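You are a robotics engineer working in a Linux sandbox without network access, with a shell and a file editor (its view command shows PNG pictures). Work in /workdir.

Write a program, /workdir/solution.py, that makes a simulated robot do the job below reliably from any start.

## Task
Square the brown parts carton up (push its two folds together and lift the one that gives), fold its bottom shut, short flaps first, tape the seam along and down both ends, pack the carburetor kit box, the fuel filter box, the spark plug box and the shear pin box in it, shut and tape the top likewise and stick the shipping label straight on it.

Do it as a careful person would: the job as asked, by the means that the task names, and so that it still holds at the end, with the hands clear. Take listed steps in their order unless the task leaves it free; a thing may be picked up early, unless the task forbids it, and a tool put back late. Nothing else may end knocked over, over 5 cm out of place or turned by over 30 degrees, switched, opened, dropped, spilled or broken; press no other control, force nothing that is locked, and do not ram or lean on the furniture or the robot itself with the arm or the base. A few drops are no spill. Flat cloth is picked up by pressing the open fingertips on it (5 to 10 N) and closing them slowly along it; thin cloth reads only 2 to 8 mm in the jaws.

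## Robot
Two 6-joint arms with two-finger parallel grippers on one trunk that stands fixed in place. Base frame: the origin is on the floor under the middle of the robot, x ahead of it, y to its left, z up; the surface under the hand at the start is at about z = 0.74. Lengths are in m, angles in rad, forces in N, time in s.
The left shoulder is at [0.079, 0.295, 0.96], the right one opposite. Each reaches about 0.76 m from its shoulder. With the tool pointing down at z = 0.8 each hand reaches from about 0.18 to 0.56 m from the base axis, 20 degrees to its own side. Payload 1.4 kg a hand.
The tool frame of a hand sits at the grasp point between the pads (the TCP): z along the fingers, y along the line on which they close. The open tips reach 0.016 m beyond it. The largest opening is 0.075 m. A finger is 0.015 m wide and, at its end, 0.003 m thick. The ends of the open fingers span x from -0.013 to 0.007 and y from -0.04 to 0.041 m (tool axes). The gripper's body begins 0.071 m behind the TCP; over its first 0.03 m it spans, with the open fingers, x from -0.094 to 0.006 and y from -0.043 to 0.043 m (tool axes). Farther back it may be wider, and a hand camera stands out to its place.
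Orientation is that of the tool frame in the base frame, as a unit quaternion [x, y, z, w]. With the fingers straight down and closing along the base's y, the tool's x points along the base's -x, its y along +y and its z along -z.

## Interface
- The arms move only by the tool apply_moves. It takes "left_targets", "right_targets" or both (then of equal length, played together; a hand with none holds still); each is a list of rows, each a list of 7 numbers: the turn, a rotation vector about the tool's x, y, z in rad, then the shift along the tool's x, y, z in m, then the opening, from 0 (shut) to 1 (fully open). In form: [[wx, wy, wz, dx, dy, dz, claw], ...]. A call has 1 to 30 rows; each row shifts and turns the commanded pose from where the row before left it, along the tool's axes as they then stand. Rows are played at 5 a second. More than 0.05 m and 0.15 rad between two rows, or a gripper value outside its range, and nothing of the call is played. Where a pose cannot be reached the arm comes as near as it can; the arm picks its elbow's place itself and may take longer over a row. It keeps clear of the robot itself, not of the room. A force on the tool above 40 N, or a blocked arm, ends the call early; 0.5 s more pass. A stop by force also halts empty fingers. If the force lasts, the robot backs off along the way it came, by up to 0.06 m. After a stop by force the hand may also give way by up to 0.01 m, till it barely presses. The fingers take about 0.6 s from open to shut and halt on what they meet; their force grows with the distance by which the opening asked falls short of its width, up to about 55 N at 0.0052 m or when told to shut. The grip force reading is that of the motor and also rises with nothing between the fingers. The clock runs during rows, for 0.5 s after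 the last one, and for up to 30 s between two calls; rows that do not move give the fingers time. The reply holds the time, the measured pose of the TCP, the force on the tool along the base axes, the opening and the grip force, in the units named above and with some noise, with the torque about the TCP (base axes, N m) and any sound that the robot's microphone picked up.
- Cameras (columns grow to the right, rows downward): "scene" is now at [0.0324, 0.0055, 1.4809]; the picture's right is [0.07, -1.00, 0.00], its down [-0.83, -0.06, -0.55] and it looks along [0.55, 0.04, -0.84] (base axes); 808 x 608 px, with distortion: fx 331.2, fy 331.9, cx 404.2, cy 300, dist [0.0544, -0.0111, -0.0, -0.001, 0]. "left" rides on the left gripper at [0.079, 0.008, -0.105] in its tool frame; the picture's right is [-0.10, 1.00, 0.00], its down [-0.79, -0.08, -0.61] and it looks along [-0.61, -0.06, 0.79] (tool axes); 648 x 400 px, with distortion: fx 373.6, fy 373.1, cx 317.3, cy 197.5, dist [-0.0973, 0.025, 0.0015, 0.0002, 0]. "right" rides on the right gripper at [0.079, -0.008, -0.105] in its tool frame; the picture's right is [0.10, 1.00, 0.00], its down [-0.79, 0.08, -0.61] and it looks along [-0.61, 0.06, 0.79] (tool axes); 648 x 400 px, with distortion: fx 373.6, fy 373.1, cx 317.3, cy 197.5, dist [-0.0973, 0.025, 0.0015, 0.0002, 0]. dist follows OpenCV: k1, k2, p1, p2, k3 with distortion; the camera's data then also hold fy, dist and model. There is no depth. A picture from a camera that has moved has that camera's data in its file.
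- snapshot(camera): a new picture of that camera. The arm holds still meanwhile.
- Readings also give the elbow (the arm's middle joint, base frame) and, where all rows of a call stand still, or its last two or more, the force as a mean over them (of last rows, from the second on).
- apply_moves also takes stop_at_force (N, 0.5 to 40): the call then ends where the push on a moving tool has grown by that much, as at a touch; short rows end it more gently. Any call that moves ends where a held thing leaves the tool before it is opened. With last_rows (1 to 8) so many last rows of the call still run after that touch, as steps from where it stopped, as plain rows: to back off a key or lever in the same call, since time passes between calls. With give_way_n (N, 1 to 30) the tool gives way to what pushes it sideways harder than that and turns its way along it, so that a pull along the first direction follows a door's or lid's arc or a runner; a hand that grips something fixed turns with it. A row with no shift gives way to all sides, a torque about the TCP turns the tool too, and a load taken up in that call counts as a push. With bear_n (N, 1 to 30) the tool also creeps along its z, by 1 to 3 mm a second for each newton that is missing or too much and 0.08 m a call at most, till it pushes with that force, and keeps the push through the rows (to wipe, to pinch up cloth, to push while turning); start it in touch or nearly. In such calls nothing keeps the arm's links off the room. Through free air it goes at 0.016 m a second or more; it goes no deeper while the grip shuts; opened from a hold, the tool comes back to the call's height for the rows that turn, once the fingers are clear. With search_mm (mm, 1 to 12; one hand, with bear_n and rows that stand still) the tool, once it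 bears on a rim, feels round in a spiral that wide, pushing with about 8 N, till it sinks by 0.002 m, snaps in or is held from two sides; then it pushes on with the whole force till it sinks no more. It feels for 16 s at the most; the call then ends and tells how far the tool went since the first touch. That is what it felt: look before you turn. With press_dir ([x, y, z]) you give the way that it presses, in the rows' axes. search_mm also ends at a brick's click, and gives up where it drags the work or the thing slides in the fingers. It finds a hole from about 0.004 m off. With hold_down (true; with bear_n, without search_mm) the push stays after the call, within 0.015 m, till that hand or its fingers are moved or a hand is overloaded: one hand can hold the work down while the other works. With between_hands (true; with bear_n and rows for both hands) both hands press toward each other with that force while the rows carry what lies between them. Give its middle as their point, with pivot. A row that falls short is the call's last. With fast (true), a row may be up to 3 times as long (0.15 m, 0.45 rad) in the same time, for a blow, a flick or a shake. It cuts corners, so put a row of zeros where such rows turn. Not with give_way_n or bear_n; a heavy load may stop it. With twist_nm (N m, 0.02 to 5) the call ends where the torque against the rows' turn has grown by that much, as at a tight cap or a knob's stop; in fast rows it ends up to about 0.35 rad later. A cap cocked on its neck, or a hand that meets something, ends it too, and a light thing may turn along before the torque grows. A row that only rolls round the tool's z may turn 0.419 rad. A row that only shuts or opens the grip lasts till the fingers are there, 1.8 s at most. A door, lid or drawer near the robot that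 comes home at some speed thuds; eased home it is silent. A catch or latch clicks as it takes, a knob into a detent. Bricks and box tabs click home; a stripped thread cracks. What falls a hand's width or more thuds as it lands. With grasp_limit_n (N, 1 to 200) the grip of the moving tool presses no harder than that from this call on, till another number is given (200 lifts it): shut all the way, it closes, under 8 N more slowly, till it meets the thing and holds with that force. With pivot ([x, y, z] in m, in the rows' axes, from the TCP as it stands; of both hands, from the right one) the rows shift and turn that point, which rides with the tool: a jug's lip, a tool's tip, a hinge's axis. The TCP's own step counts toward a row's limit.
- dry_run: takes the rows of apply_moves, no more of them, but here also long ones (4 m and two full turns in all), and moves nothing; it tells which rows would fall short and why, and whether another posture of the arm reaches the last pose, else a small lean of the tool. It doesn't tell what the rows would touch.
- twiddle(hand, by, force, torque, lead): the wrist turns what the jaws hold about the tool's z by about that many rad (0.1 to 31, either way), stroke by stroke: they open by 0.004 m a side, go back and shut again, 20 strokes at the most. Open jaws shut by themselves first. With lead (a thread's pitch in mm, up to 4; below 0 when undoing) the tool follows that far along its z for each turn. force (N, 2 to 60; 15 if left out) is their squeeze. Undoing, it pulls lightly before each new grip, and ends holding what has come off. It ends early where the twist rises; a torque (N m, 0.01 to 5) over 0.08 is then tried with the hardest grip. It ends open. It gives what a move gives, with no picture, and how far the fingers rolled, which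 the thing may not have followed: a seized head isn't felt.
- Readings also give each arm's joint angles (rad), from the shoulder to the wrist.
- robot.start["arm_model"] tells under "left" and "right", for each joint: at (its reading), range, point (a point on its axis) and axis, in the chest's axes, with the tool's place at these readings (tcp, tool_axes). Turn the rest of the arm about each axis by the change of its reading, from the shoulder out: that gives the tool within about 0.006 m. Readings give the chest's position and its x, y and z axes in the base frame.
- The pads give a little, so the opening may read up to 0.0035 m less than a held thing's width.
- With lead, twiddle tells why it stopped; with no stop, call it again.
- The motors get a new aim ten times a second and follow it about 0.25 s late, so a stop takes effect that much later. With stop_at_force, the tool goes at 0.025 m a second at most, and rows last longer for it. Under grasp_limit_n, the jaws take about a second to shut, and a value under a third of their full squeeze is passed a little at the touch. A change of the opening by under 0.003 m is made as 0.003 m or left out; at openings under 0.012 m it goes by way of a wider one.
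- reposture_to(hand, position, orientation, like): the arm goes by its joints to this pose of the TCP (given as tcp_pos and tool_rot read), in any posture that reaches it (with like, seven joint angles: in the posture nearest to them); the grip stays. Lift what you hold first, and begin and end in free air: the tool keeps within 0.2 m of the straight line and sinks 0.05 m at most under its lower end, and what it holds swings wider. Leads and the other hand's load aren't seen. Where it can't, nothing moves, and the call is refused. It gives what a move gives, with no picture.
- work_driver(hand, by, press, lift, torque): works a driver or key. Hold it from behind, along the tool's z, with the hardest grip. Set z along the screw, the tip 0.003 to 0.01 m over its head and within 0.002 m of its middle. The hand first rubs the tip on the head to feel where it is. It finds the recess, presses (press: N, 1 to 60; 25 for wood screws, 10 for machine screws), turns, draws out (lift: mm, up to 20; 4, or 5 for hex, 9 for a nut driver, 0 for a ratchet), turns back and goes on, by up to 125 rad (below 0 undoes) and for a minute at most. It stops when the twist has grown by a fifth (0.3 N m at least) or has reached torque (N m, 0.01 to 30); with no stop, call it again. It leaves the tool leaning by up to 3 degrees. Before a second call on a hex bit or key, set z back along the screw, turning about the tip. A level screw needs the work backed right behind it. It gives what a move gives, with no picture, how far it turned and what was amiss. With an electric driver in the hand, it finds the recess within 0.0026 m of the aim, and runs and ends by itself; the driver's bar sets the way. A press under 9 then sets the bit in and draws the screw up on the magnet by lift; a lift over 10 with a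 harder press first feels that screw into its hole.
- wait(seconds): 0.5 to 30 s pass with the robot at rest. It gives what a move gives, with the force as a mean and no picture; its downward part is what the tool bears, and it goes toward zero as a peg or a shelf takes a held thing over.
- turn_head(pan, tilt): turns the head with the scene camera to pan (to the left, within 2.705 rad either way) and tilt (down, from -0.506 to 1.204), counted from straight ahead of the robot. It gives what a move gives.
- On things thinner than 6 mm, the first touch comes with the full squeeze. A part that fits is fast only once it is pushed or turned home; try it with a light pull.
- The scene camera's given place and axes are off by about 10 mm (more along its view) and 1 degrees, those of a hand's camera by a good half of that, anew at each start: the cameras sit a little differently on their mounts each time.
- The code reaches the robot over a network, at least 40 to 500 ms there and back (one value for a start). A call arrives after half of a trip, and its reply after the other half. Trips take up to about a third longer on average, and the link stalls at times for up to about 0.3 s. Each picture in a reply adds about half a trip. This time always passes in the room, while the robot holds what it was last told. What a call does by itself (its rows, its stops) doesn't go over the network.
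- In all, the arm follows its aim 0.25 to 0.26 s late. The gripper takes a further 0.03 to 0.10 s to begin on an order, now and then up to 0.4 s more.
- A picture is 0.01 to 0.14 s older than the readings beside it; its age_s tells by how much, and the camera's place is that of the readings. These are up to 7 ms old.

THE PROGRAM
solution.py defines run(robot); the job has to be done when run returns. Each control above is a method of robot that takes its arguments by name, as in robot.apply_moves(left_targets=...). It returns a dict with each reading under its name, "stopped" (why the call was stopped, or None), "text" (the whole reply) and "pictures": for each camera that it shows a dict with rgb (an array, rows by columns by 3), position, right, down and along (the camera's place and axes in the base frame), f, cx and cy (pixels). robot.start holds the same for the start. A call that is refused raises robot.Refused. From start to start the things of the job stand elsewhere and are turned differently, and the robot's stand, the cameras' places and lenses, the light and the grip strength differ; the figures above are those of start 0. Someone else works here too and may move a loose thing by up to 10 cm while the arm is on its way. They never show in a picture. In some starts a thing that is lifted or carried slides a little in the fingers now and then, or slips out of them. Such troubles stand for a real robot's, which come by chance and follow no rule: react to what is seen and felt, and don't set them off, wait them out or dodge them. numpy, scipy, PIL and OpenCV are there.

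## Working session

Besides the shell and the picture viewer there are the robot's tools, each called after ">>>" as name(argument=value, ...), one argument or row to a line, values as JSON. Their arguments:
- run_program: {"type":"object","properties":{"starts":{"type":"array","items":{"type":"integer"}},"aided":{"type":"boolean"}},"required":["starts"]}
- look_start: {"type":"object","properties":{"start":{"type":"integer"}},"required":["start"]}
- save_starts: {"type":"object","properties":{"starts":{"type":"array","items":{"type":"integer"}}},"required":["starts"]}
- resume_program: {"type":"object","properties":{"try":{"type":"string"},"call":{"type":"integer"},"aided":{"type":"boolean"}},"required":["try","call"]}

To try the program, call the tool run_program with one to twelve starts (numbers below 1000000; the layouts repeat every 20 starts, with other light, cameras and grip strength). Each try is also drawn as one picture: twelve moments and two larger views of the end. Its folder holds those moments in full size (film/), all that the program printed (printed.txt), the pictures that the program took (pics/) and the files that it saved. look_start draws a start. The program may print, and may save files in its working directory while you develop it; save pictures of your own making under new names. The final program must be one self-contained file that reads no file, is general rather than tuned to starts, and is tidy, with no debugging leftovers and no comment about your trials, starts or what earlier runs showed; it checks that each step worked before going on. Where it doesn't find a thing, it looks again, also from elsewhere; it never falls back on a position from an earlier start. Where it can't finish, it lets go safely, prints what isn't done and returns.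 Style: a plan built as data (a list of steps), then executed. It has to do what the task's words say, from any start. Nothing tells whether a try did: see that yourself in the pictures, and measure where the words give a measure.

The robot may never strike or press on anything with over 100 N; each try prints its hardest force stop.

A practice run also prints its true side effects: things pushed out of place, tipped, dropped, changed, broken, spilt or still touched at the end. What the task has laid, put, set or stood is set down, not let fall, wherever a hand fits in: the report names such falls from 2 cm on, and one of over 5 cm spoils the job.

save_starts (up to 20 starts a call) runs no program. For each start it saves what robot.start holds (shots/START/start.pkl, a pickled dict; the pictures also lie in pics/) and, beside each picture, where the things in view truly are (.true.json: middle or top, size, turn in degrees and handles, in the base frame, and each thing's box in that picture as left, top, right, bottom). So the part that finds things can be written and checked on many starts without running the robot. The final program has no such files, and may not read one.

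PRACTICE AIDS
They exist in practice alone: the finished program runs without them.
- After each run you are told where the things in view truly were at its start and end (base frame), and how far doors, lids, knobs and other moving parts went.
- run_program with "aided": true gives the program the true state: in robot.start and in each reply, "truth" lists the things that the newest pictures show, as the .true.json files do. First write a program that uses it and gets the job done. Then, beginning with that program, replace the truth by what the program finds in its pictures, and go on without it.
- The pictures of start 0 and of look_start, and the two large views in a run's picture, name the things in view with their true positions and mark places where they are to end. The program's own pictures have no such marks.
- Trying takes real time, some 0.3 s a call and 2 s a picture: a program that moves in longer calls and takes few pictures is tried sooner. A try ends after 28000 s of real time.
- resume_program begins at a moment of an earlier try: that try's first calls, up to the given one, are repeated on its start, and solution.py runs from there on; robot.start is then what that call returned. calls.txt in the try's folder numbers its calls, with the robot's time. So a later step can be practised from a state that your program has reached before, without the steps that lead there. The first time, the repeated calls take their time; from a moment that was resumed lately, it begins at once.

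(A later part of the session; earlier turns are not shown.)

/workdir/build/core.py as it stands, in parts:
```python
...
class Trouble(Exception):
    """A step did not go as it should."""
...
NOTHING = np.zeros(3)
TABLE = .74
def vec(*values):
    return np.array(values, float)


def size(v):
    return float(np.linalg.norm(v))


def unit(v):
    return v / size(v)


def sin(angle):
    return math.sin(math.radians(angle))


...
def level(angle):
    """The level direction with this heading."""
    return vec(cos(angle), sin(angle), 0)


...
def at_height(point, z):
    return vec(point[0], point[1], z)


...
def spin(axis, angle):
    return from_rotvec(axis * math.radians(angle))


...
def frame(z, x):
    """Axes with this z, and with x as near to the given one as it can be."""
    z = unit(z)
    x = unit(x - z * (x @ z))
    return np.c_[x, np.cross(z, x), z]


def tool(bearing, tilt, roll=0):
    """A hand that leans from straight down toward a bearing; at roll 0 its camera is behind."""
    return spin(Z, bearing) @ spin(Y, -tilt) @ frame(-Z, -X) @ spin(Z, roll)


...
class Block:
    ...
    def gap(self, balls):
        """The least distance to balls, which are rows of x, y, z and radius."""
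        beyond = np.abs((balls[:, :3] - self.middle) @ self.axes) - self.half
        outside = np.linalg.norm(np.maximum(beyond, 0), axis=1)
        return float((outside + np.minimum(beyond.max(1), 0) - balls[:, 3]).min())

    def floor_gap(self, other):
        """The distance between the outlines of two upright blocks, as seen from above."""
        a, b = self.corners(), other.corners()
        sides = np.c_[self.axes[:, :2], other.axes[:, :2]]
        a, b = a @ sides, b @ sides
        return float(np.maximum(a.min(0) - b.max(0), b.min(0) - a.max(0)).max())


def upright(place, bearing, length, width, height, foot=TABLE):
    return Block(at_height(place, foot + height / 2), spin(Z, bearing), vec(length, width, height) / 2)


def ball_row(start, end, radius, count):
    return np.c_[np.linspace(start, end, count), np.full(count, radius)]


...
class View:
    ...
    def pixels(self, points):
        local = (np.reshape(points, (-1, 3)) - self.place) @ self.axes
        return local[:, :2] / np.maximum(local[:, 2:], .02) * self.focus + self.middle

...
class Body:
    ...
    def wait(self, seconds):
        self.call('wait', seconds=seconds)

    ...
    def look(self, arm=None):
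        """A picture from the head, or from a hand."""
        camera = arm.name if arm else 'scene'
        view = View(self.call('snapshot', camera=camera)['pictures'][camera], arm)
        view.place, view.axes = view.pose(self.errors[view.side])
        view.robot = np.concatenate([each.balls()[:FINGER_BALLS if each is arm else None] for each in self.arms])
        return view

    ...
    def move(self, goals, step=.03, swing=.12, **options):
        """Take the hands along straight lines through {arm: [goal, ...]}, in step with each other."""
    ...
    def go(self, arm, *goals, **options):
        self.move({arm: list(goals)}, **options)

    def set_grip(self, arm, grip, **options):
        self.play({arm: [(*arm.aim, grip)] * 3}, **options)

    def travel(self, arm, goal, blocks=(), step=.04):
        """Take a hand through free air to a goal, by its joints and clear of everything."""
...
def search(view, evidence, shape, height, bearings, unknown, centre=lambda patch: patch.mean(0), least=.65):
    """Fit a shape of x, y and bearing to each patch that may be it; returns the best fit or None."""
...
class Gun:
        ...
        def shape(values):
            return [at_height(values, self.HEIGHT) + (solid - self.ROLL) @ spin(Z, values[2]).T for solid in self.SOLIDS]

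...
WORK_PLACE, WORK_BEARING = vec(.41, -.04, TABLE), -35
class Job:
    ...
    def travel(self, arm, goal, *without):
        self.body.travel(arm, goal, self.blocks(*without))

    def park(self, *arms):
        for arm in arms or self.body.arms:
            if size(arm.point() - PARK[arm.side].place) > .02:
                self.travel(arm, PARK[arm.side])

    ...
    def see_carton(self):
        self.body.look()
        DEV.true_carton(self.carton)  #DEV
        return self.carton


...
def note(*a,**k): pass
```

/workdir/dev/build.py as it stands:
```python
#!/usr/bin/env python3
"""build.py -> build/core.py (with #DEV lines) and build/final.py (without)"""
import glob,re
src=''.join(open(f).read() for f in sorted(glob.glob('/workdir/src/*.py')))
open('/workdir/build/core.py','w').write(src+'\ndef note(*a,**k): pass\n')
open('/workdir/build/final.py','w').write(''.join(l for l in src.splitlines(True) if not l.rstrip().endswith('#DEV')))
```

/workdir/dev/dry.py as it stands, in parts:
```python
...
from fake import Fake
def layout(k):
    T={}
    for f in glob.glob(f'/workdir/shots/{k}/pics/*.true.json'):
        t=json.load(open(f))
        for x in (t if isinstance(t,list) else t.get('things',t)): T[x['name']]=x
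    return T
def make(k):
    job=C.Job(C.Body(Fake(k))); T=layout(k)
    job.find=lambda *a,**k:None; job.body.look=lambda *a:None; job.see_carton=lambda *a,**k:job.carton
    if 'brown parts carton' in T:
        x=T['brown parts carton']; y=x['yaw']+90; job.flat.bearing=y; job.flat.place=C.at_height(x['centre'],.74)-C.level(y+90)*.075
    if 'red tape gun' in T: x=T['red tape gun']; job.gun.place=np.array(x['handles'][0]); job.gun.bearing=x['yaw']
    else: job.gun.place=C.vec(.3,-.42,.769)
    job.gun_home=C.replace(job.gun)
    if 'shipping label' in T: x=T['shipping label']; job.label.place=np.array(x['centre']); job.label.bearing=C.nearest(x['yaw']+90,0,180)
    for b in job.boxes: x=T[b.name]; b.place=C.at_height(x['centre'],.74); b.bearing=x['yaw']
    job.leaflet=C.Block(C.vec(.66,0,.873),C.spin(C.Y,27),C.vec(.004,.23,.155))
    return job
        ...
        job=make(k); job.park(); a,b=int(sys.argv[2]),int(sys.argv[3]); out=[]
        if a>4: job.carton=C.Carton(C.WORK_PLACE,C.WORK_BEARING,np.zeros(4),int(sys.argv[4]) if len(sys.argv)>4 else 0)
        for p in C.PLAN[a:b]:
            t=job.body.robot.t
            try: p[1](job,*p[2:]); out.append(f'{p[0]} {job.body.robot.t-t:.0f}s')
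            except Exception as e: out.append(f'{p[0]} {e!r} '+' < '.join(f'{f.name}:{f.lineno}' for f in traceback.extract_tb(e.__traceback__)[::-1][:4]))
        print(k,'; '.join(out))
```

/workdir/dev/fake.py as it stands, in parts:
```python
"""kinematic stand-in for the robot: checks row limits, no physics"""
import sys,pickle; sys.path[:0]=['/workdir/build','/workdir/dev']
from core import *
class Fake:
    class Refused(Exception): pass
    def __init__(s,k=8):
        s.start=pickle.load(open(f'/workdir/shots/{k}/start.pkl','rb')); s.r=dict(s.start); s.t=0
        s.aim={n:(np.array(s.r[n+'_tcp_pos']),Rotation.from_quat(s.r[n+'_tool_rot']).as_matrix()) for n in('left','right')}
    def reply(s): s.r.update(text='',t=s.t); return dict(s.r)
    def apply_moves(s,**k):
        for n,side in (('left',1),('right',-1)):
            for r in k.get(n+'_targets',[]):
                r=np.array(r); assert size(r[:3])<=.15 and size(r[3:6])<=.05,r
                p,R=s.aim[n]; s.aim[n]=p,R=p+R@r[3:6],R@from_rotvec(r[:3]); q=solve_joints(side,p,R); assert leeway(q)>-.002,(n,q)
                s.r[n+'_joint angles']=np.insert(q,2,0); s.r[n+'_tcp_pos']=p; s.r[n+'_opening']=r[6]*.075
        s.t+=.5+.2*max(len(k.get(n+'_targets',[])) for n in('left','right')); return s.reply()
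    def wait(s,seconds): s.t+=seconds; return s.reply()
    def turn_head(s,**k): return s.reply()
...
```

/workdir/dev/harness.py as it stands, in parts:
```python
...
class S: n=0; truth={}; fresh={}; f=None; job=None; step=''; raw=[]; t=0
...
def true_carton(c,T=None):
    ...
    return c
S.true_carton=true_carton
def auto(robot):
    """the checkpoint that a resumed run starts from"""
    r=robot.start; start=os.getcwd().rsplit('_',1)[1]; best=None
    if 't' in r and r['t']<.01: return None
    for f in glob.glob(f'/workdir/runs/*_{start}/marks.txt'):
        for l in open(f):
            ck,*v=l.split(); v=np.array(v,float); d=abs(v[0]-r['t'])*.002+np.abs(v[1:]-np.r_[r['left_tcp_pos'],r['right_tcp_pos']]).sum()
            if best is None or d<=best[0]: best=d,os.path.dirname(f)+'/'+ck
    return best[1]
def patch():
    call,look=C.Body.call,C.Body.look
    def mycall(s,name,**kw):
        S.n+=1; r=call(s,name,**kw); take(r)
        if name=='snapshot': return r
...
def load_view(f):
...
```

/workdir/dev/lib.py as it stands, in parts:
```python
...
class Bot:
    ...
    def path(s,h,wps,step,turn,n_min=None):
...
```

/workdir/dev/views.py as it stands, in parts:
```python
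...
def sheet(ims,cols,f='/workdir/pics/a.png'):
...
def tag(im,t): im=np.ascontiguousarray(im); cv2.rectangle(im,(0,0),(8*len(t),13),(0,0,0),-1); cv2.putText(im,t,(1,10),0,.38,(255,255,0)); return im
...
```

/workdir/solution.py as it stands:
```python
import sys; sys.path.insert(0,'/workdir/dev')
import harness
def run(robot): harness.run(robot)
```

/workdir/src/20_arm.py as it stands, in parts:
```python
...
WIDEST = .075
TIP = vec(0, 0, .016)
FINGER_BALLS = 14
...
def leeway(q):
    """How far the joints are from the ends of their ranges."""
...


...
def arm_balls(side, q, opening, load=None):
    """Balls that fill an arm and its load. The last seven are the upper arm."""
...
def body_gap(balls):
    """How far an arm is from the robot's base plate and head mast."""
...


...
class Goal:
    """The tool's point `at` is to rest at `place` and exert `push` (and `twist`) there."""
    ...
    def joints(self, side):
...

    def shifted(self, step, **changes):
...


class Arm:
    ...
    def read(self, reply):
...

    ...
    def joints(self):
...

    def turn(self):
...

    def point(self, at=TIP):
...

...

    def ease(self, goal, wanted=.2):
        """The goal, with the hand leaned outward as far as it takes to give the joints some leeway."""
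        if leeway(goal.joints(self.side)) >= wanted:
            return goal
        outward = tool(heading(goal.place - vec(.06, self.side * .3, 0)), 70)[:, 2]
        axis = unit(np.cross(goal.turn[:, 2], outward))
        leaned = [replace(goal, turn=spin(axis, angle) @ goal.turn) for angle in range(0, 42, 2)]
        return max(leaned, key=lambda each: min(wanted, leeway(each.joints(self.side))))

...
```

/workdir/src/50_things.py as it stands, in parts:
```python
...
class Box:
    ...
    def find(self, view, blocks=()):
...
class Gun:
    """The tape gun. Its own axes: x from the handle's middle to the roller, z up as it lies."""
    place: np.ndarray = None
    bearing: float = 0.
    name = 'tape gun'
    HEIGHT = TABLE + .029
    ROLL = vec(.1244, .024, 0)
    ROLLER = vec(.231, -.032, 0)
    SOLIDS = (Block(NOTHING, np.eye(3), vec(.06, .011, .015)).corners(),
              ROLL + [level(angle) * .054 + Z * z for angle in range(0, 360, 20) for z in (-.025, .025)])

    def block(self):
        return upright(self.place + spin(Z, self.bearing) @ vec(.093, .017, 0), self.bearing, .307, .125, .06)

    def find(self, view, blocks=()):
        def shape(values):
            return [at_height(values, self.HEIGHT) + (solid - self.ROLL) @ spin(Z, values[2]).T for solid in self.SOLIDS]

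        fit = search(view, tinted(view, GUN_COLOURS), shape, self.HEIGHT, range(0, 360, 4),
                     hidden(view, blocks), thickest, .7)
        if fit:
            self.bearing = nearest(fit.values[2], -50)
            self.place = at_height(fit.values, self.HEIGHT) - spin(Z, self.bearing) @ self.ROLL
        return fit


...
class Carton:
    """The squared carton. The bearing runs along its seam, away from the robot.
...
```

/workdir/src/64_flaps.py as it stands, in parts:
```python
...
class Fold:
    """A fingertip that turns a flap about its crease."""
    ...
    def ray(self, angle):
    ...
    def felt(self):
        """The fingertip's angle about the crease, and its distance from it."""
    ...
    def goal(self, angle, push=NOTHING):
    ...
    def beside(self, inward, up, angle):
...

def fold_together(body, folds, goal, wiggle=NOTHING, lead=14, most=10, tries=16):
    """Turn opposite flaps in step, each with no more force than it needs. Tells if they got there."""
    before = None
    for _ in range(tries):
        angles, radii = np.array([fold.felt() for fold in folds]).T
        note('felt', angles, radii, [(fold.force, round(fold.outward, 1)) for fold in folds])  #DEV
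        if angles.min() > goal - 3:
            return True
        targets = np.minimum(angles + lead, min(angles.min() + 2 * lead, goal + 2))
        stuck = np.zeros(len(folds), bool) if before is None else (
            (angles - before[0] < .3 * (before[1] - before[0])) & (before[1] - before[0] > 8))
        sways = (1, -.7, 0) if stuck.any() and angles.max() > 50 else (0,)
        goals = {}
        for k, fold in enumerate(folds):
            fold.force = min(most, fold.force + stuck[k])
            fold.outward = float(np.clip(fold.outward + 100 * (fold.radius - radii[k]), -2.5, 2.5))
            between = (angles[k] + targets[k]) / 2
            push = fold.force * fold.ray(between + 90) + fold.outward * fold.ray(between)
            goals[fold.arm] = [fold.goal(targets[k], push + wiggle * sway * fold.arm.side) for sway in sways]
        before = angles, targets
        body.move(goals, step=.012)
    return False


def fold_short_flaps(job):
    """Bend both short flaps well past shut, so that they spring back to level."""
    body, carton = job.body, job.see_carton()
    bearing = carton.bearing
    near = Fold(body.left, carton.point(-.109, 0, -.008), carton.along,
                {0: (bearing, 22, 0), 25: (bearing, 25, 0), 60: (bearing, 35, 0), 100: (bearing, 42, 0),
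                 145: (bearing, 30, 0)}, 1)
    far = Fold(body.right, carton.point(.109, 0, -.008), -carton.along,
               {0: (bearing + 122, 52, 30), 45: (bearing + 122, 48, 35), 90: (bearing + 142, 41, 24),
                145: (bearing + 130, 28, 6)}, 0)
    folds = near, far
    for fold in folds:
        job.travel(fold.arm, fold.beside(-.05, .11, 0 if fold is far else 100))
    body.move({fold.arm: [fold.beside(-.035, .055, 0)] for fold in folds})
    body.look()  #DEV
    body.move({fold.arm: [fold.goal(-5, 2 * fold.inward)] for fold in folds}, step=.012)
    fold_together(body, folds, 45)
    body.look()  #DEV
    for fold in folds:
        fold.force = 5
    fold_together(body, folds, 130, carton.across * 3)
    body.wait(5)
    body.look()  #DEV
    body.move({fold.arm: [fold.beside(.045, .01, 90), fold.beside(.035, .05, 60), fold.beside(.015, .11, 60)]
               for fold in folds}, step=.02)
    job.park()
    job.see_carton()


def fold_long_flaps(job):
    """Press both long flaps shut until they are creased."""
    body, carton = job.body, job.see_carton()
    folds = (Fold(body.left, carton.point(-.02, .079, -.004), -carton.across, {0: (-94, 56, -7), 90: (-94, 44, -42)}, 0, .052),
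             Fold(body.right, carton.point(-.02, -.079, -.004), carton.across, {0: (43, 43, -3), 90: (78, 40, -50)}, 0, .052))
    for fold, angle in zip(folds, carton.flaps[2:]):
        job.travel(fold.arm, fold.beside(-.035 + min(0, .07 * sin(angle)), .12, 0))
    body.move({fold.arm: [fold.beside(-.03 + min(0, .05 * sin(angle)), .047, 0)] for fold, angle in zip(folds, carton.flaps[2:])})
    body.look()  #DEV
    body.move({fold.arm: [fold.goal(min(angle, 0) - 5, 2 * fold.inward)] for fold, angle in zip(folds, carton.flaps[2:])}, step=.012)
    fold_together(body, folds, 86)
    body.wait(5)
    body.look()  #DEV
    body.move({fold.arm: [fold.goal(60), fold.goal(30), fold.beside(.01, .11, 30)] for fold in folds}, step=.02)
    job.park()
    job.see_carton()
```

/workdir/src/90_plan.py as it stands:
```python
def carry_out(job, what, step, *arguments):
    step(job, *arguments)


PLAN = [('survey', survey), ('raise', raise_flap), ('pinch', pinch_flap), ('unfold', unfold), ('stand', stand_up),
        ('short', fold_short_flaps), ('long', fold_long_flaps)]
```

View /workdir/pics/a.png

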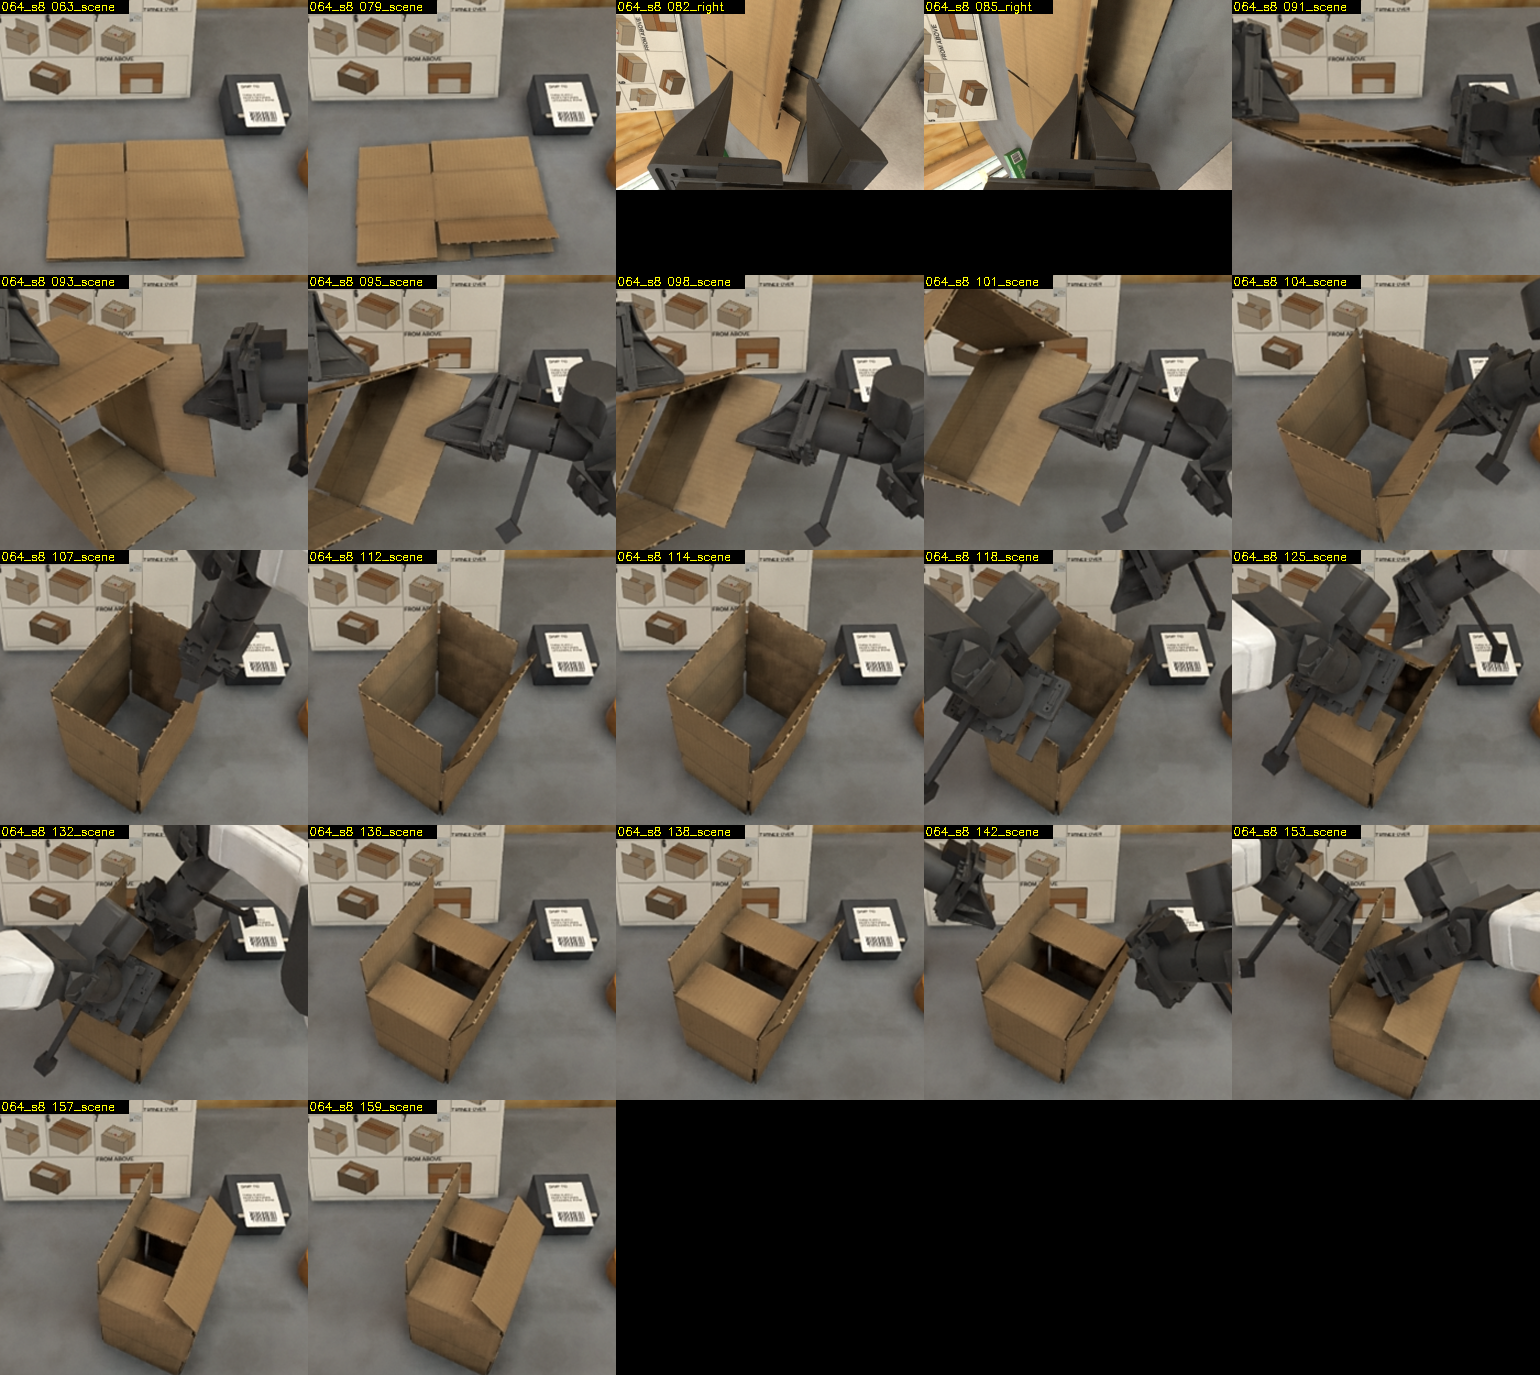

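```bash
cd /workdir; python3 - <<'E'
p='src/64_flaps.py'; s=open(p).read()
a=s.index('def fold_together'); b=s.index('def fold_short_flaps')
s=s[:a]+'''def turn_flaps(body, folds, goal, steady=None, wiggle=NOTHING, lead=14, most=10, tries=16):
    """Turn flaps in step, each with no more force than it needs, and tell if they got there.

    With one flap alone, the other hand stays at the goal `steady` and takes up the level force.
    """
    before, trim = None, NOTHING
    for _ in range(tries):
        angles, radii = np.array([fold.felt() for fold in folds]).T
        note('felt', angles, radii, [(fold.force, round(fold.outward * 10)) for fold in folds], trim)  #DEV
        if angles.min() > goal - 3:
            return True
        targets = np.minimum(angles + lead, min(angles.min() + 2 * lead, goal + 2))
        stuck = np.zeros(len(folds), bool) if before is None else (
            (angles - before[0] < .3 * (before[1] - before[0])) & (before[1] - before[0] > 5))
        sways = (1, -.7, 0) if stuck.any() and angles.max() > 50 else (0,)
        goals = {}
        for k, fold in enumerate(folds):
            fold.force = min(most, fold.force + stuck[k])
            fold.outward = float(np.clip(fold.outward + 100 * (fold.radius - radii[k]), -2.5, 2.5))
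            between = (angles[k] + targets[k]) / 2
            push = fold.force * fold.ray(between + 90) + fold.outward * fold.ray(between)
            goals[fold.arm] = [fold.goal(targets[k], push + wiggle * sway * fold.arm.side) for sway in sways]
        if steady:
            other = body.other(fold.arm)
            trim = (trim + 120 * at_height(steady.place - other.point(), 0)).clip(-4, 4)
            goals[other] = [replace(steady, push=steady.push + trim - at_height(push, 0))]
        before = angles, targets
        body.move(goals, step=.012)
    return False


'''+s[b:]
s=s.replace('fold_together(body, folds, 45)','turn_flaps(body, folds, 45)').replace('fold_together(body, folds, 130, carton.across * 3)','turn_flaps(body, folds, 130, wiggle=carton.across * 3)')
a=s.index('def fold_long_flaps')
s=s[:a]+'''def fold_long_flaps(job):
    """Press the long flaps shut, one after the other, until they are creased."""
    body, carton = job.body, job.see_carton()
    left = Fold(body.left, carton.point(-.02, .079, -.004), -carton.across,
                {0: (-94, 56, -7), 90: (-94, 44, -42)}, 0, .052, 5, -1.5)
    right = Fold(body.right, carton.point(-.02, -.079, -.004), carton.across,
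                 {0: (43, 43, -3), 90: (75, 46, -50)}, 0, .052, 5, -1.5)
    splay = min(carton.flaps[3], 0)
    job.travel(left.arm, left.beside(-.035, .12, 0))
    job.travel(right.arm, right.beside(.07 * sin(splay) - .035, .12, 0))
    backstop = left.beside(0, .032, 0)
    body.move({left.arm: [backstop.shifted(carton.across * .025)], right.arm: [right.beside(.05 * sin(splay) - .03, .047, 0)]})
    body.move({left.arm: [backstop], right.arm: [right.goal(splay)]}, step=.012)
    turn_flaps(body, [right], 87, backstop)
    body.look()  #DEV
    pin = right.goal(90, -9 * Z)
    body.move({left.arm: [backstop.shifted(carton.across * .012), left.goal(-12), left.goal(0)], right.arm: [pin]}, step=.012)
    turn_flaps(body, [left], 87, pin)
    body.move({left.arm: [left.goal(90, -8 * Z)], right.arm: [right.goal(90, -8 * Z)]}, step=.012)
    body.wait(10)
    body.look()  #DEV
    body.move({fold.arm: [fold.goal(60), fold.goal(30), fold.beside(.01, .11, 30)] for fold in (left, right)}, step=.02)
    job.park()
    job.see_carton()


'''
open(p,'w').write(s)
p='dev/lg'; s=open(p).read()
s=s.replace("            if cur: st=","            if cur and 'C' in cur and ('lw' in cur or 'lw' not in last): st=")
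open(p,'w').write(s)
E
python3 dev/build.py; python3 dev/dry.py 8 5 7 | cut -c1-250; cat runs/064_start8/marks.txt; tail -3 runs/064_start8/calls.txt | cut -c1-100
```

```text
8 short 29s; long 40s
ck02_80.pkl 137.9 0.2717 0.4996 1.0492 0.2525 -0.5071 1.0447
ck03_86.pkl 146.2 0.2713 0.4996 1.0489 0.332 -0.12 0.8011
ck04_102.pkl 174.1 0.2728 0.4957 1.0467 0.3443 -0.0218 1.047
ck05_113.pkl 189.2 0.2729 0.4959 1.0469 0.2535 -0.5072 1.0442
ck06_137.pkl 228.0 0.2721 0.4989 1.0496 0.255 -0.5062 1.0463
ck07_158.pkl 263.0 0.2729 0.4979 1.0494 0.2535 -0.5059 1.0436
158 263.0 s wait
159 263.1 s snapshot
160 265.9 s turn_head
```

```bash
cd /workdir; for r in 048 049 050; do echo "--$r"; grep -v "^import\|^from\|^def run\|try:\|except" runs/${r}_start8/solution.py | cut -c1-220; done; grep -v felt runs/050_start8/log.txt | python3 -c "
import sys,re
o=''
for l in sys.stdin:
    if 'heard' in l: o+=' '+re.search('heard: \w+',l).group()[7:]
    if 'roller' in l: m=re.search(r'true (\[.*?\]) gam (\S+).* c (\[.*)',l); print(' '.join((m[1]+' g'+m[2]+o+' c'+m[3]).replace('.','').split()),end='; '); o=''
"
```

```text
--048
    b=Bot(robot); L,R=b.L,b.R
        R.grip=0; g=lift_gun(b,gun_grip2(20)); b.snap('scene'); straddle(b); b.snap('scene')
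        c,s,n,sg=sframe2(b); top=c+Z*.057
        def to(ss,z,gam,F=(0,0,0),**k):
            b.via(R,[gun_wp(top+s*ss+Z*z,gun_frame(sg,gam),g,F)],**k); ok(b)
            P,G=gun_now(R,g); d=P-top; b.log('    roller',(A(d@s,d@n,d[2])*1e3).round(),'gam',round(deg(math.atan2(G[:,0]@s,-G[2,0]))),'w',(A(G[:,2]@s,G[:,2]@n,G[2,2])).round(2),b.truth['red tape gun'].get('handles'),b.t
        to(.17,.03,5); to(.16,-.035,3); b.snap('scene'); b.snap('right')
        to(.121,-.035,3,-s*5,step=.008); b.snap('scene')
        to(.121,-.01,5,-s*5,step=.008); to(.121,.015,8,-s*4,step=.008); b.snap('scene')
        to(.10,.025,12,-Z*5-s*2,step=.008); to(.06,.025,15,-Z*8-s*2,step=.008); to(.0,.025,12,-Z*8-s*2,step=.008); b.snap('scene'); b.snap('right')
--049
    b=Bot(robot); L,R=b.L,b.R
        b.snap('right'); T=Taper(b,gun_grip2(20)); T.to(.14,-.04,2); b.snap('left')
        T.to(.121,-.04,2,-4); s0=T.p[0]; z=-.04
        while T.p[0]>s0-.008 and z<.06:
            z+=.012; T.to(s0,z,np.interp(z,[-.04,.03],[2,10]),np.interp(z,[-.01,.02],[-4,-2.5]))
        b.snap('left'); zt=T.p[2]; s1=T.p[0]
        T.to(s1-.005,zt,12,-1,3); T.to(s1-.015,zt,14,-1,6); b.snap('left')
        for ss in (.05,.02,-.005): T.to(ss,zt,14,-2,6)
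        b.snap('left'); b.snap('scene')
        RL=L.Rm; P=tip(L)
        b.via(L,[at(P+Z*.0,RL),at(P+Z*.03,RL),at(P+Z*.06-T.s*.03+T.n*.12,RL)],step=.015); ok(b); b.snap('scene'); b.snap('left')
--050
    b=Bot(robot); L,R=b.L,b.R
        b.snap('right'); T=Taper(b,gun_grip2(20)); T.dn=.001; s,n=T.s,T.n
        RL=L.Rm; P=tip(L); RL=tool(T.sg,36,0)
        b.via(L,[at(P-s*.02+Z*.015,RL),at(P-s*.05+Z*.03,RL),at(P-s*.06+n*.05+Z*.05,RL),at(P-s*.03+n*.16+Z*.06,RL)],step=.015); ok(b); b.snap('scene')
        # look at the far wall with the left camera
        tgt=T.top+s*.105-Z*.03
        best=None
        for az in range(20,80,10):
          for el in (10,20,30,40):
            for d in (.22,.28,.34):
                v=-(Rz(rad(T.sg+az))@A(math.cos(rad(el)),0,math.sin(rad(el))))
                for up in (Z,-Z,np.cross(Z,v),-np.cross(Z,v)):
                    p,Rm=look_pose(1,tgt,d,v,up); m=margin(1,p,Rm)
                    if m>.1: b.log('    felt look',az,el,d,up.round(1),m)
        for ss in (-.04,-.07,-.095): T.to(ss,.028,14,-2,6)
        b.snap('scene')
[-12 -0 14] g11 c[0 0 0] 0; [-42 0 15] g12 rip c[-0 -1 0] 0; [-71 1 15] g12 rip c[-0 -1 0] 0; [-98 0 15] g11 rip c[-0 -1 0] 0; <string>:5: SyntaxWarning: invalid escape sequence '\w'
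```

```bash
cd /workdir; cat > dev/top.py <<'E'
"""ortho views of the table from a run's survey"""
import sys,glob; sys.path[:0]=['/workdir/dev']
import harness as H, cv2, numpy as np
from views import sheet,tag
C=H.C
def ortho(vs,x0=-.1,x1=.85,y0=-.85,y1=.7,k=300):
    xs,ys=np.meshgrid(np.arange(x1,x0,-1/k),np.arange(y1,y0,-1/k),indexing='ij'); P=np.c_[xs.ravel(),ys.ravel(),np.full(xs.size,.74)]; out=np.zeros((*xs.shape,3),np.uint8)
    for v in vs:
        uv=v.pixels(P).reshape(*xs.shape,2).astype(np.float32); im=cv2.remap(v.rgb,uv[...,0],uv[...,1],1); m=cv2.remap(np.ones(v.rgb.shape[:2],np.uint8),uv[...,0],uv[...,1],0)>0; out[m]=im[m]
    for x in np.arange(0,.81,.2): cv2.line(out,(0,int((x1-x)*k)),(9999,int((x1-x)*k)),(0,255,255),1)
    for y in np.arange(-.8,.7,.2): cv2.line(out,(int((y1-y)*k),0),(int((y1-y)*k),9999),(0,255,255) if abs(y)>.01 else (255,0,0),1)
    return out
if __name__=='__main__':
    ims=[]
    for d in sys.argv[1:]: ims.append(tag(ortho([H.load_view(f) for f in sorted(glob.glob(d+'/v*scene.pkl'))[:4]]),d.split('/')[-1]))
    sheet(ims,3)
E
python3 dev/top.py runs/062_start{0,1,2,4,5,6,7,10,12,14}
```

```text
(no output)
```

View /workdir/pics/a.png

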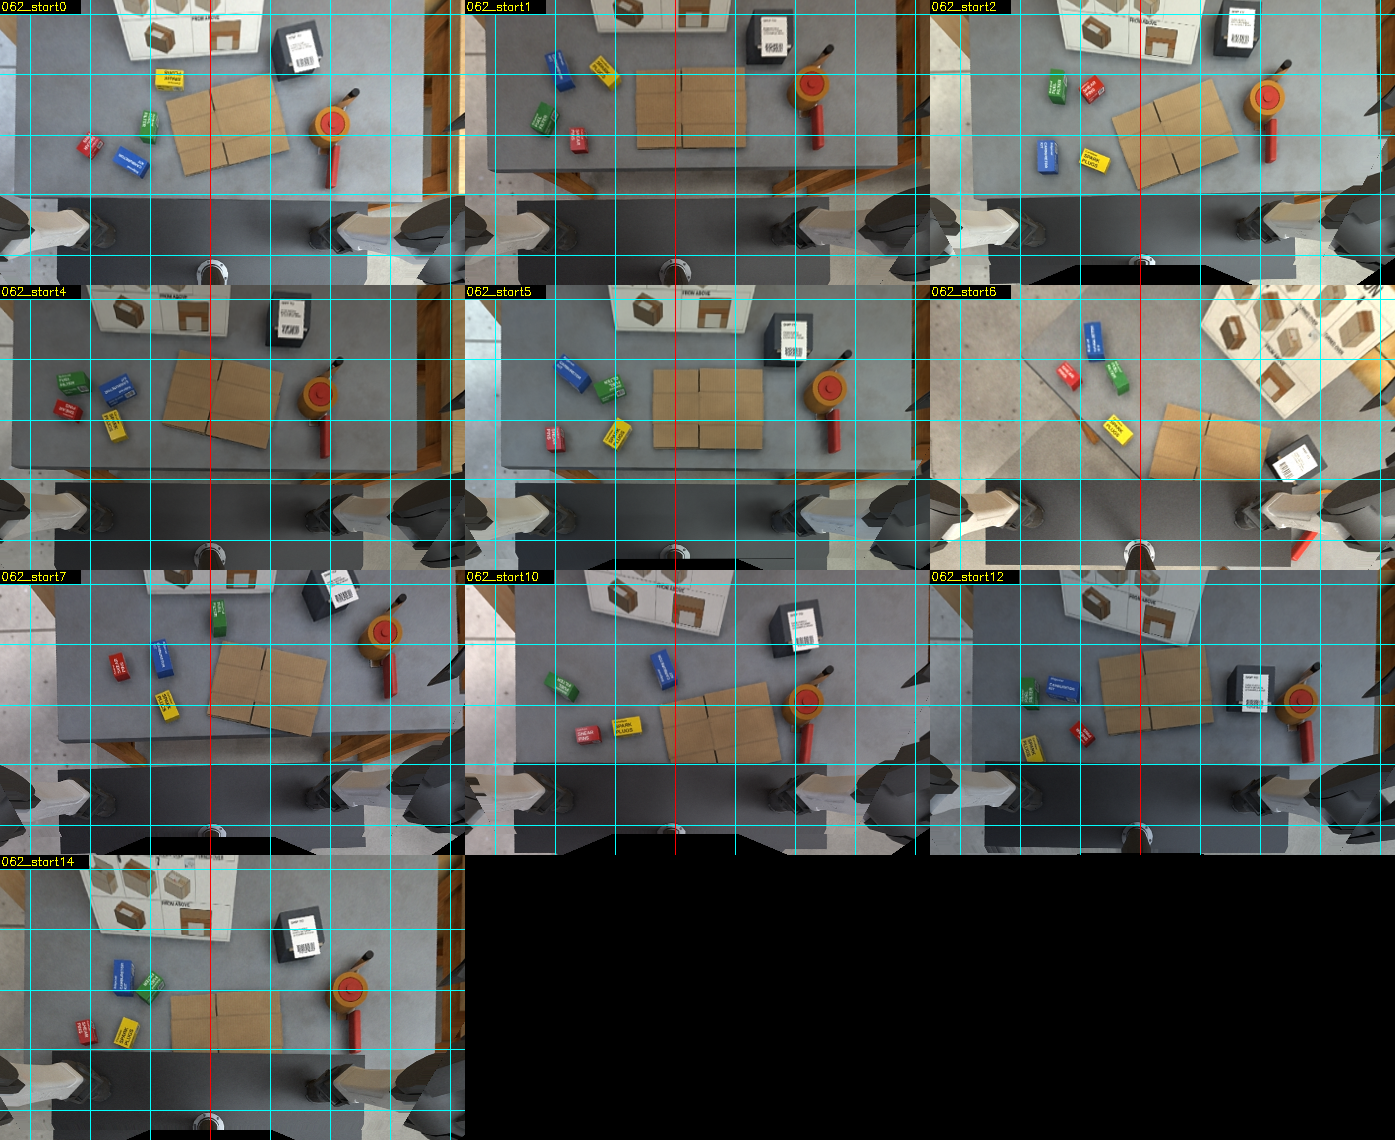

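```bash
cd /workdir; python3 - <<'E'
p='src/20_arm.py'; s=open(p).read()
s=s.replace('''    def ease(self''','''    def comfort(self, goal, blocks=()):
        """The least of the joints' leeway at a goal and ten times the arm's clearance there."""
        q = goal.joints(self.side)
        balls = arm_balls(self.side, q, WIDEST * (self.grip if goal.grip is None else goal.grip))
        above = (balls[FINGER_BALLS:, 2] - balls[FINGER_BALLS:, 3]).min() - TABLE
        return min(leeway(q), 10 * min(above, body_gap(balls) + .01, *(block.gap(balls) for block in blocks)))

    def ease(self''')
open(p,'w').write(s)
p='src/50_things.py'; s=open(p).read()
s=s.replace('''    def block(self):
        return upright(self.place + spin(Z, self.bearing) @ vec(.093, .017, 0), self.bearing, .307, .125, .06)
''','''    def point(self, own):
        return self.place + spin(Z, self.bearing) @ own

    def block(self):
        return upright(self.point(vec(.093, .017, 0)), self.bearing, .307, .125, .06)
''').replace('''    ROLLER = vec(.231, -.032, 0)
''','''    ROLLER = vec(.231, -.032, 0)
    BALANCE, WEIGHT = vec(.11, .01, 0), 4.5
''')
open(p,'w').write(s)
E
cat > src/66_tape.py <<'E'
# ---------------------------------------------------------------------------------------------
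# The tape gun
# ---------------------------------------------------------------------------------------------

@dataclass
class GunGrip:
    """A grip on the gun's handle: the fingertips' place and the hand's axes, in the gun's axes."""
    tip: np.ndarray
    turn: np.ndarray

    def own(self, point):
        """A point of the gun in the tool frame."""
        return (point - self.tip) @ self.turn + TIP

    def goal(self, roller, axes, push=NOTHING, borne=1., grip=0):
        weight = borne * Gun.WEIGHT * Z
        return Goal(roller, axes @ self.turn, grip, push + weight, self.own(Gun.ROLLER),
                    np.cross(axes @ (Gun.BALANCE - Gun.ROLLER), weight))

    def lying(self, gun, rise=0., **more):
        return self.goal(gun.point(Gun.ROLLER + Z * rise), spin(Z, gun.bearing), **more)

    def load(self):
        balls = np.r_[ball_row(-.05 * X, .05 * X, .016, 5), ball_row(vec(.18, -.02, 0), Gun.ROLLER, .024, 3),
                      [[*(Gun.ROLL + .03 * level(angle)), .028] for angle in range(0, 360, 60)]]
        return np.c_[self.own(balls[:, :3]), balls[:, 3]]


# The gun can be reached as it lies only with the first grip, and can tape only with the second.
TURNING_GRIP = GunGrip(vec(0, 0, -.022), tool(0, 0))
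TAPING_GRIP = GunGrip(vec(.05, 0, -.022), tool(0, 8, 180))


def grip_gun(job, hold):
    """Take the gun by its handle and lift it off the table."""
    body, gun = job.body, job.gun
    right = body.right
    job.find(gun)
    job.travel(right, hold.lying(gun, .07, borne=0, grip=.8))
    body.go(right, hold.lying(gun, .03, borne=0, grip=.8))
    body.go(right, hold.lying(gun, borne=0, grip=.8), step=.012)
    body.set_grip(right, 0, grasp_limit_n=200)
    if not .015 < right.opening < .027:
        raise Trouble('the handle of the tape gun is not between the fingers')
    right.load = hold.load()
    body.go(right, hold.lying(gun, .01), hold.lying(gun, .045), step=.015)
    note('gun', DEV.gun_error(right, hold))  #DEV


def lay_gun(job, hold, spot):
    """Lay the gun down at a spot and take the hand away."""
    body, right = job.body, job.body.right
    body.travel(right, hold.lying(spot, .05), job.blocks(job.gun))
    body.go(right, hold.lying(spot, .01), hold.lying(spot, -.002, borne=0), step=.008)
    here = right.here()
    body.set_grip(right, .8)
    right.load = None
    job.gun.place, job.gun.bearing = spot.place, spot.bearing
    body.go(right, here.shifted(Z * .02), right.ease(here.shifted(Z * .09)))
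    job.park(right)


def turning_spot(job):
    """A free spot near its own where the gun, turned crosswise, can be taken with either grip."""
    home, right = job.gun_home, job.body.right
    blocks = job.blocks(job.gun) + [upright(WORK_PLACE, 0, .3, .36, .01)]
    spots = []
    for ahead in np.arange(-.14, .03, .02):
        for aside in np.arange(-.16, .05, .02):
            for bearing in range(-150, -70, 10):
                roll = home.point(Gun.ROLL + vec(ahead, aside, 0))
                spots.append(Gun(roll - spin(Z, bearing) @ Gun.ROLL, bearing))

    def merit(spot):
        room = min(spot.block().floor_gap(block) for block in blocks)
        if room < 0:
            return room - 1
        reach = min(right.comfort(hold.lying(spot, rise, grip=.8), blocks)
                    for hold in (TURNING_GRIP, TAPING_GRIP) for rise in (0, .07))
        return min(reach, 10 * room, .3) - .3 * size(spot.point(Gun.ROLL) - home.point(Gun.ROLL))

    return max(spots, key=merit)


def turn_gun(job):
    job.gun_spot = turning_spot(job)
    grip_gun(job, TURNING_GRIP)
    lay_gun(job, TURNING_GRIP, job.gun_spot)


def return_gun(job):
    grip_gun(job, TURNING_GRIP)
    lay_gun(job, TURNING_GRIP, job.gun_home)
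    job.find(job.gun)


class Taping:
    """One run of the gun's roller: up the far end, along the seam and down the near end.

    The roller's place is counted along, across and up from the middle of the carton's upper face.
    `lean` is how far the handle leans toward the robot.
    """
    END, RADIUS = Carton.LENGTH / 2 + Carton.BOARD, .013

    def __init__(self, job):
        self.job, self.body, self.carton = job, job.body, job.carton
        self.trim = 0.
        self.hold = None        # the left hand's goal

    def roller(self):
        offset = self.body.right.point(TAPING_GRIP.own(Gun.ROLLER)) - self.carton.point(0, 0, 0)
        return offset @ spin(Z, self.carton.bearing)

    def goal(self, along, up, lean, ahead=0., down=0.):
        carton = self.carton
        axes = spin(Z, carton.bearing) @ spin(Y, -lean) @ np.c_[-Z, X, -Y]
        return TAPING_GRIP.goal(carton.point(along, self.trim, up), axes, carton.along * ahead - Z * down)

    def roll(self, along, up, lean, ahead=0., down=0., step=.008):
        """Move the roller while it pushes; the left hand pushes back. Tells if tape ran."""
        goals = {self.body.right: [self.goal(along, up, lean, ahead, down)]}
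        if self.hold:
            goals[self.body.left] = [replace(self.hold, push=self.hold.push - self.carton.along * ahead * .8)]
        self.body.heard = ''
        self.body.move(goals, step=step)
        self.trim -= .7 * self.roller()[1]
        note('roller', self.roller(), DEV.true_roller(self), self.trim)  #DEV
        return 'rip' in self.body.heard

    def straddle(self):
        """The open left hand presses both long flaps shut, near the end that is taped last."""
        body, carton = self.body, self.carton
        press = Goal(carton.point(-.07, 0, 0), tool(carton.bearing, 38), 1)
        self.job.travel(body.left, press.shifted(Z * .09))
        body.go(body.left, press.shifted(Z * .035), press.shifted(Z * .015, push=-8 * Z),
                press.shifted(Z * .008, push=-11 * Z), step=.012)
        self.hold = replace(press, push=-12 * Z, grip=.4)
        body.go(body.left, *[replace(self.hold, grip=grip) for grip in (.9, .8, .7, .6, .5, .4, .4)], step=.012)
        note('straddle', (body.left.point() - press.place) @ spin(Z, carton.bearing))  #DEV

    def far_end(self):
        body, wall, up = self.body, self.END + self.RADIUS, -.055
        body.travel(body.right, self.goal(wall + .04, .04, 5), self.job.blocks(self.job.gun))
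        self.roll(wall + .03, up, 2, step=.02)
        self.roll(wall + .012, up, 2)
        for force in (4, 6):
            self.roll(wall, up, 2, -force)
        wall = self.roller()[0]
        while self.roller()[0] > wall - .007 and up < .04:
            up += .01 if up < -.02 else .005
            self.roll(wall, up, np.interp(up, (-.04, .02), (2, 10)), np.interp(up, (-.005, .012), (-6, -3)))
        along, _, up = self.roller()
        self.roll(along, min(up, self.RADIUS), 12, -1, 5)

    def seam(self):
        body, carton = self.body, self.carton
        for along in (.09, .07, .045, .02):
            self.roll(along, self.RADIUS, 13, -1, 7)
        here, self.hold = body.left.here(), None
        body.go(body.left, here, *[here.shifted(spin(Z, carton.bearing) @ step) for step in (
            vec(-.02, 0, .015), vec(-.05, 0, .03), vec(-.06, .05, .05), vec(-.03, .18, .06))], step=.015)
        for along, lean in ((-.01, 14), (-.04, 18), (-.065, 28), (-.085, 40)):
            self.roll(along, self.RADIUS, lean, -1, 7)

    def near_end(self):
        body, carton = self.body, self.carton
        brace = Goal(carton.point(.06, 0, 0), tool(-95, 57), 1)
        body.go(body.left, body.left.ease(brace.shifted(carton.across * .08 + Z * .07)), brace.shifted(Z * .025))
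        self.hold = replace(brace, push=-12 * Z)
        body.go(body.left, brace, self.hold, step=.012)
        self.roll(-.095, self.RADIUS, 48, 0, 6)
        along, _, top = self.roller()
        while self.roller()[2] > top - .006 and along > -.17:
            along -= .005
            self.roll(along, top, 48, 0, np.interp(along, (-.118, -.106), (3.5, 6)))
        wall = -self.END - self.RADIUS
        self.roll(wall, self.roller()[2], 48, 5)
        for up in (-.015, -.028, -.04, -.05):
            self.roll(wall, up, 48, 6.5, .5)
        for lean in (40, 32, 24):
            self.roll(wall, -.05, lean, 5)
        self.roll(wall - .03, -.045, 28)
        self.hold = None
        self.roll(wall - .035, .06, 22, step=.02)
        here = body.left.here()
        body.go(body.left, here, body.left.ease(here.shifted(carton.across * .06 + Z * .06)), step=.02)


def take_gun(job):
    job.see_carton()
    grip_gun(job, TAPING_GRIP)


def tape(job):
    run = Taping(job)
    run.straddle()
    job.body.look()  #DEV
    run.far_end()
    job.body.look()  #DEV
    run.seam()
    job.body.look()  #DEV
    run.near_end()
    job.body.look()  #DEV


def put_gun(job):
    job.park(job.body.left)
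    lay_gun(job, TAPING_GRIP, job.gun_spot)
    job.see_carton()


E
python3 - <<'E'
p='/workdir/dev/harness.py'; s=open(p).read()
s=s.replace('''S.true_carton=true_carton
''','''S.true_carton=true_carton
def gun_pose(arm,hold):
    t=S.fresh.get('red tape gun')
    if not t: return None
    h=np.array(t['handles'][0]); d=np.array(t['centre'])-h; G=arm.turn()@hold.turn.T
    w=C.unit(G[:,2]-C.unit(d)*(G[:,2]@C.unit(d))); Gt=C.frame(w,d)@C.frame(C.Z,C.vec(.0937,.0177,0)).T
    return h+Gt@C.Gun.ROLLER,G
def gun_error(arm,hold):
    p=gun_pose(arm,hold); return p and (p[0]-arm.point(hold.own(C.Gun.ROLLER)))@p[1]
def true_roller(run):
    p=gun_pose(run.body.right,C.TAPING_GRIP); c=true_carton(C.replace(run.carton))
    return p and (p[0]-c.point(0,0,0))@C.spin(C.Z,c.bearing)
S.gun_error,S.true_roller=gun_error,true_roller
''')
open(p,'w').write(s)
p='/workdir/src/90_plan.py'; s=open(p).read()
s=s.replace("('long', fold_long_flaps)]","('long', fold_long_flaps),\n        ('turn gun', turn_gun), ('take gun', take_gun), ('tape', tape), ('put gun', put_gun)]")
open(p,'w').write(s)
p='/workdir/dev/fake.py'; s=open(p).read()
s=s.replace("=r[6]*.075","=max(r[6]*.075,s.held)").replace("s.t=0","s.t=0; s.held=0")
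open(p,'w').write(s)
p='/workdir/dev/dry.py'; s=open(p).read()
s=s.replace("            t=job.body.robot.t\n","            t=job.body.robot.t; job.body.robot.held={'pinch':.003}.get(p[0],.022 if 'gun' in p[0] else .045 if 'pack' in p[0] else 0)\n")
s=s.replace("def layout(k):","class D:\n    def __getattr__(s,n): return lambda *a,**k:None\nC.DEV=D()\nGUNS={3:(.25,-.36,0),6:(.065,-.57,-35),7:(.47,-.58,0),8:(.345,-.46,2),9:(.3,-.45,0),12:(.26,-.53,4),13:(.3,-.41,0),14:(.24,-.47,3),15:(.33,-.4,0),16:(.24,-.45,0),17:(.25,-.38,0)}\ndef layout(k):")
s=s.replace("else: job.gun.place=C.vec(.3,-.42,.769)","else: job.gun.place=C.vec(*GUNS[k][:2],.769); job.gun.bearing=GUNS[k][2]")
s=s.replace("np.zeros(4),int","np.array([88.,88,50,50]) if a>6 else np.zeros(4),int")
s=s.replace("print(k,'; '.join(out))","print(k,'; '.join(out),*([job.gun_spot.place.round(2),job.gun_spot.bearing] if hasattr(job,'gun_spot') else []))")
open(p,'w').write(s)
E
python3 dev/build.py; time python3 dev/dry.py 8,0,1,3,4,5,7,10,12,14,17,18 7 11 | cut -c1-250
```

```text
8 turn gun 17s; take gun 8s; tape 66s; put gun 19s [ 0.45 -0.33  0.77] -90
0 turn gun 17s; take gun 8s; tape 65s; put gun 19s [ 0.42 -0.32  0.77] -110
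1 turn gun 17s; take gun 8s; tape 66s; put gun 18s [ 0.5  -0.33  0.77] -90
3 turn gun 16s; take gun 8s; tape 66s; put gun 19s [ 0.35 -0.31  0.77] -90
4 turn gun 17s; take gun 8s; tape 66s; put gun 18s [ 0.45 -0.32  0.77] -100
5 turn gun 17s; take gun 8s; tape 66s; put gun 18s [ 0.45 -0.36  0.77] -90
7 turn gun 18s; take gun 8s; tape 66s; put gun 18s [ 0.53 -0.39  0.77] -90
10 turn gun 16s; take gun 8s; tape 66s; put gun 19s [ 0.33 -0.31  0.77] -90
12 turn gun 18s; take gun 8s; tape 66s; put gun 19s [ 0.45 -0.53  0.77] -130
14 turn gun 16s; take gun 8s; tape 66s; put gun 19s [ 0.34 -0.32  0.77] -90
17 turn gun 16s; take gun 8s; tape 66s; put gun 19s [ 0.33 -0.31  0.77] -90
18 turn gun 16s; take gun 8s; tape 66s; put gun 19s [ 0.43 -0.32  0.77] -90
real	0m23.244s
user	0m22.978s
sys	0m0.106s
```

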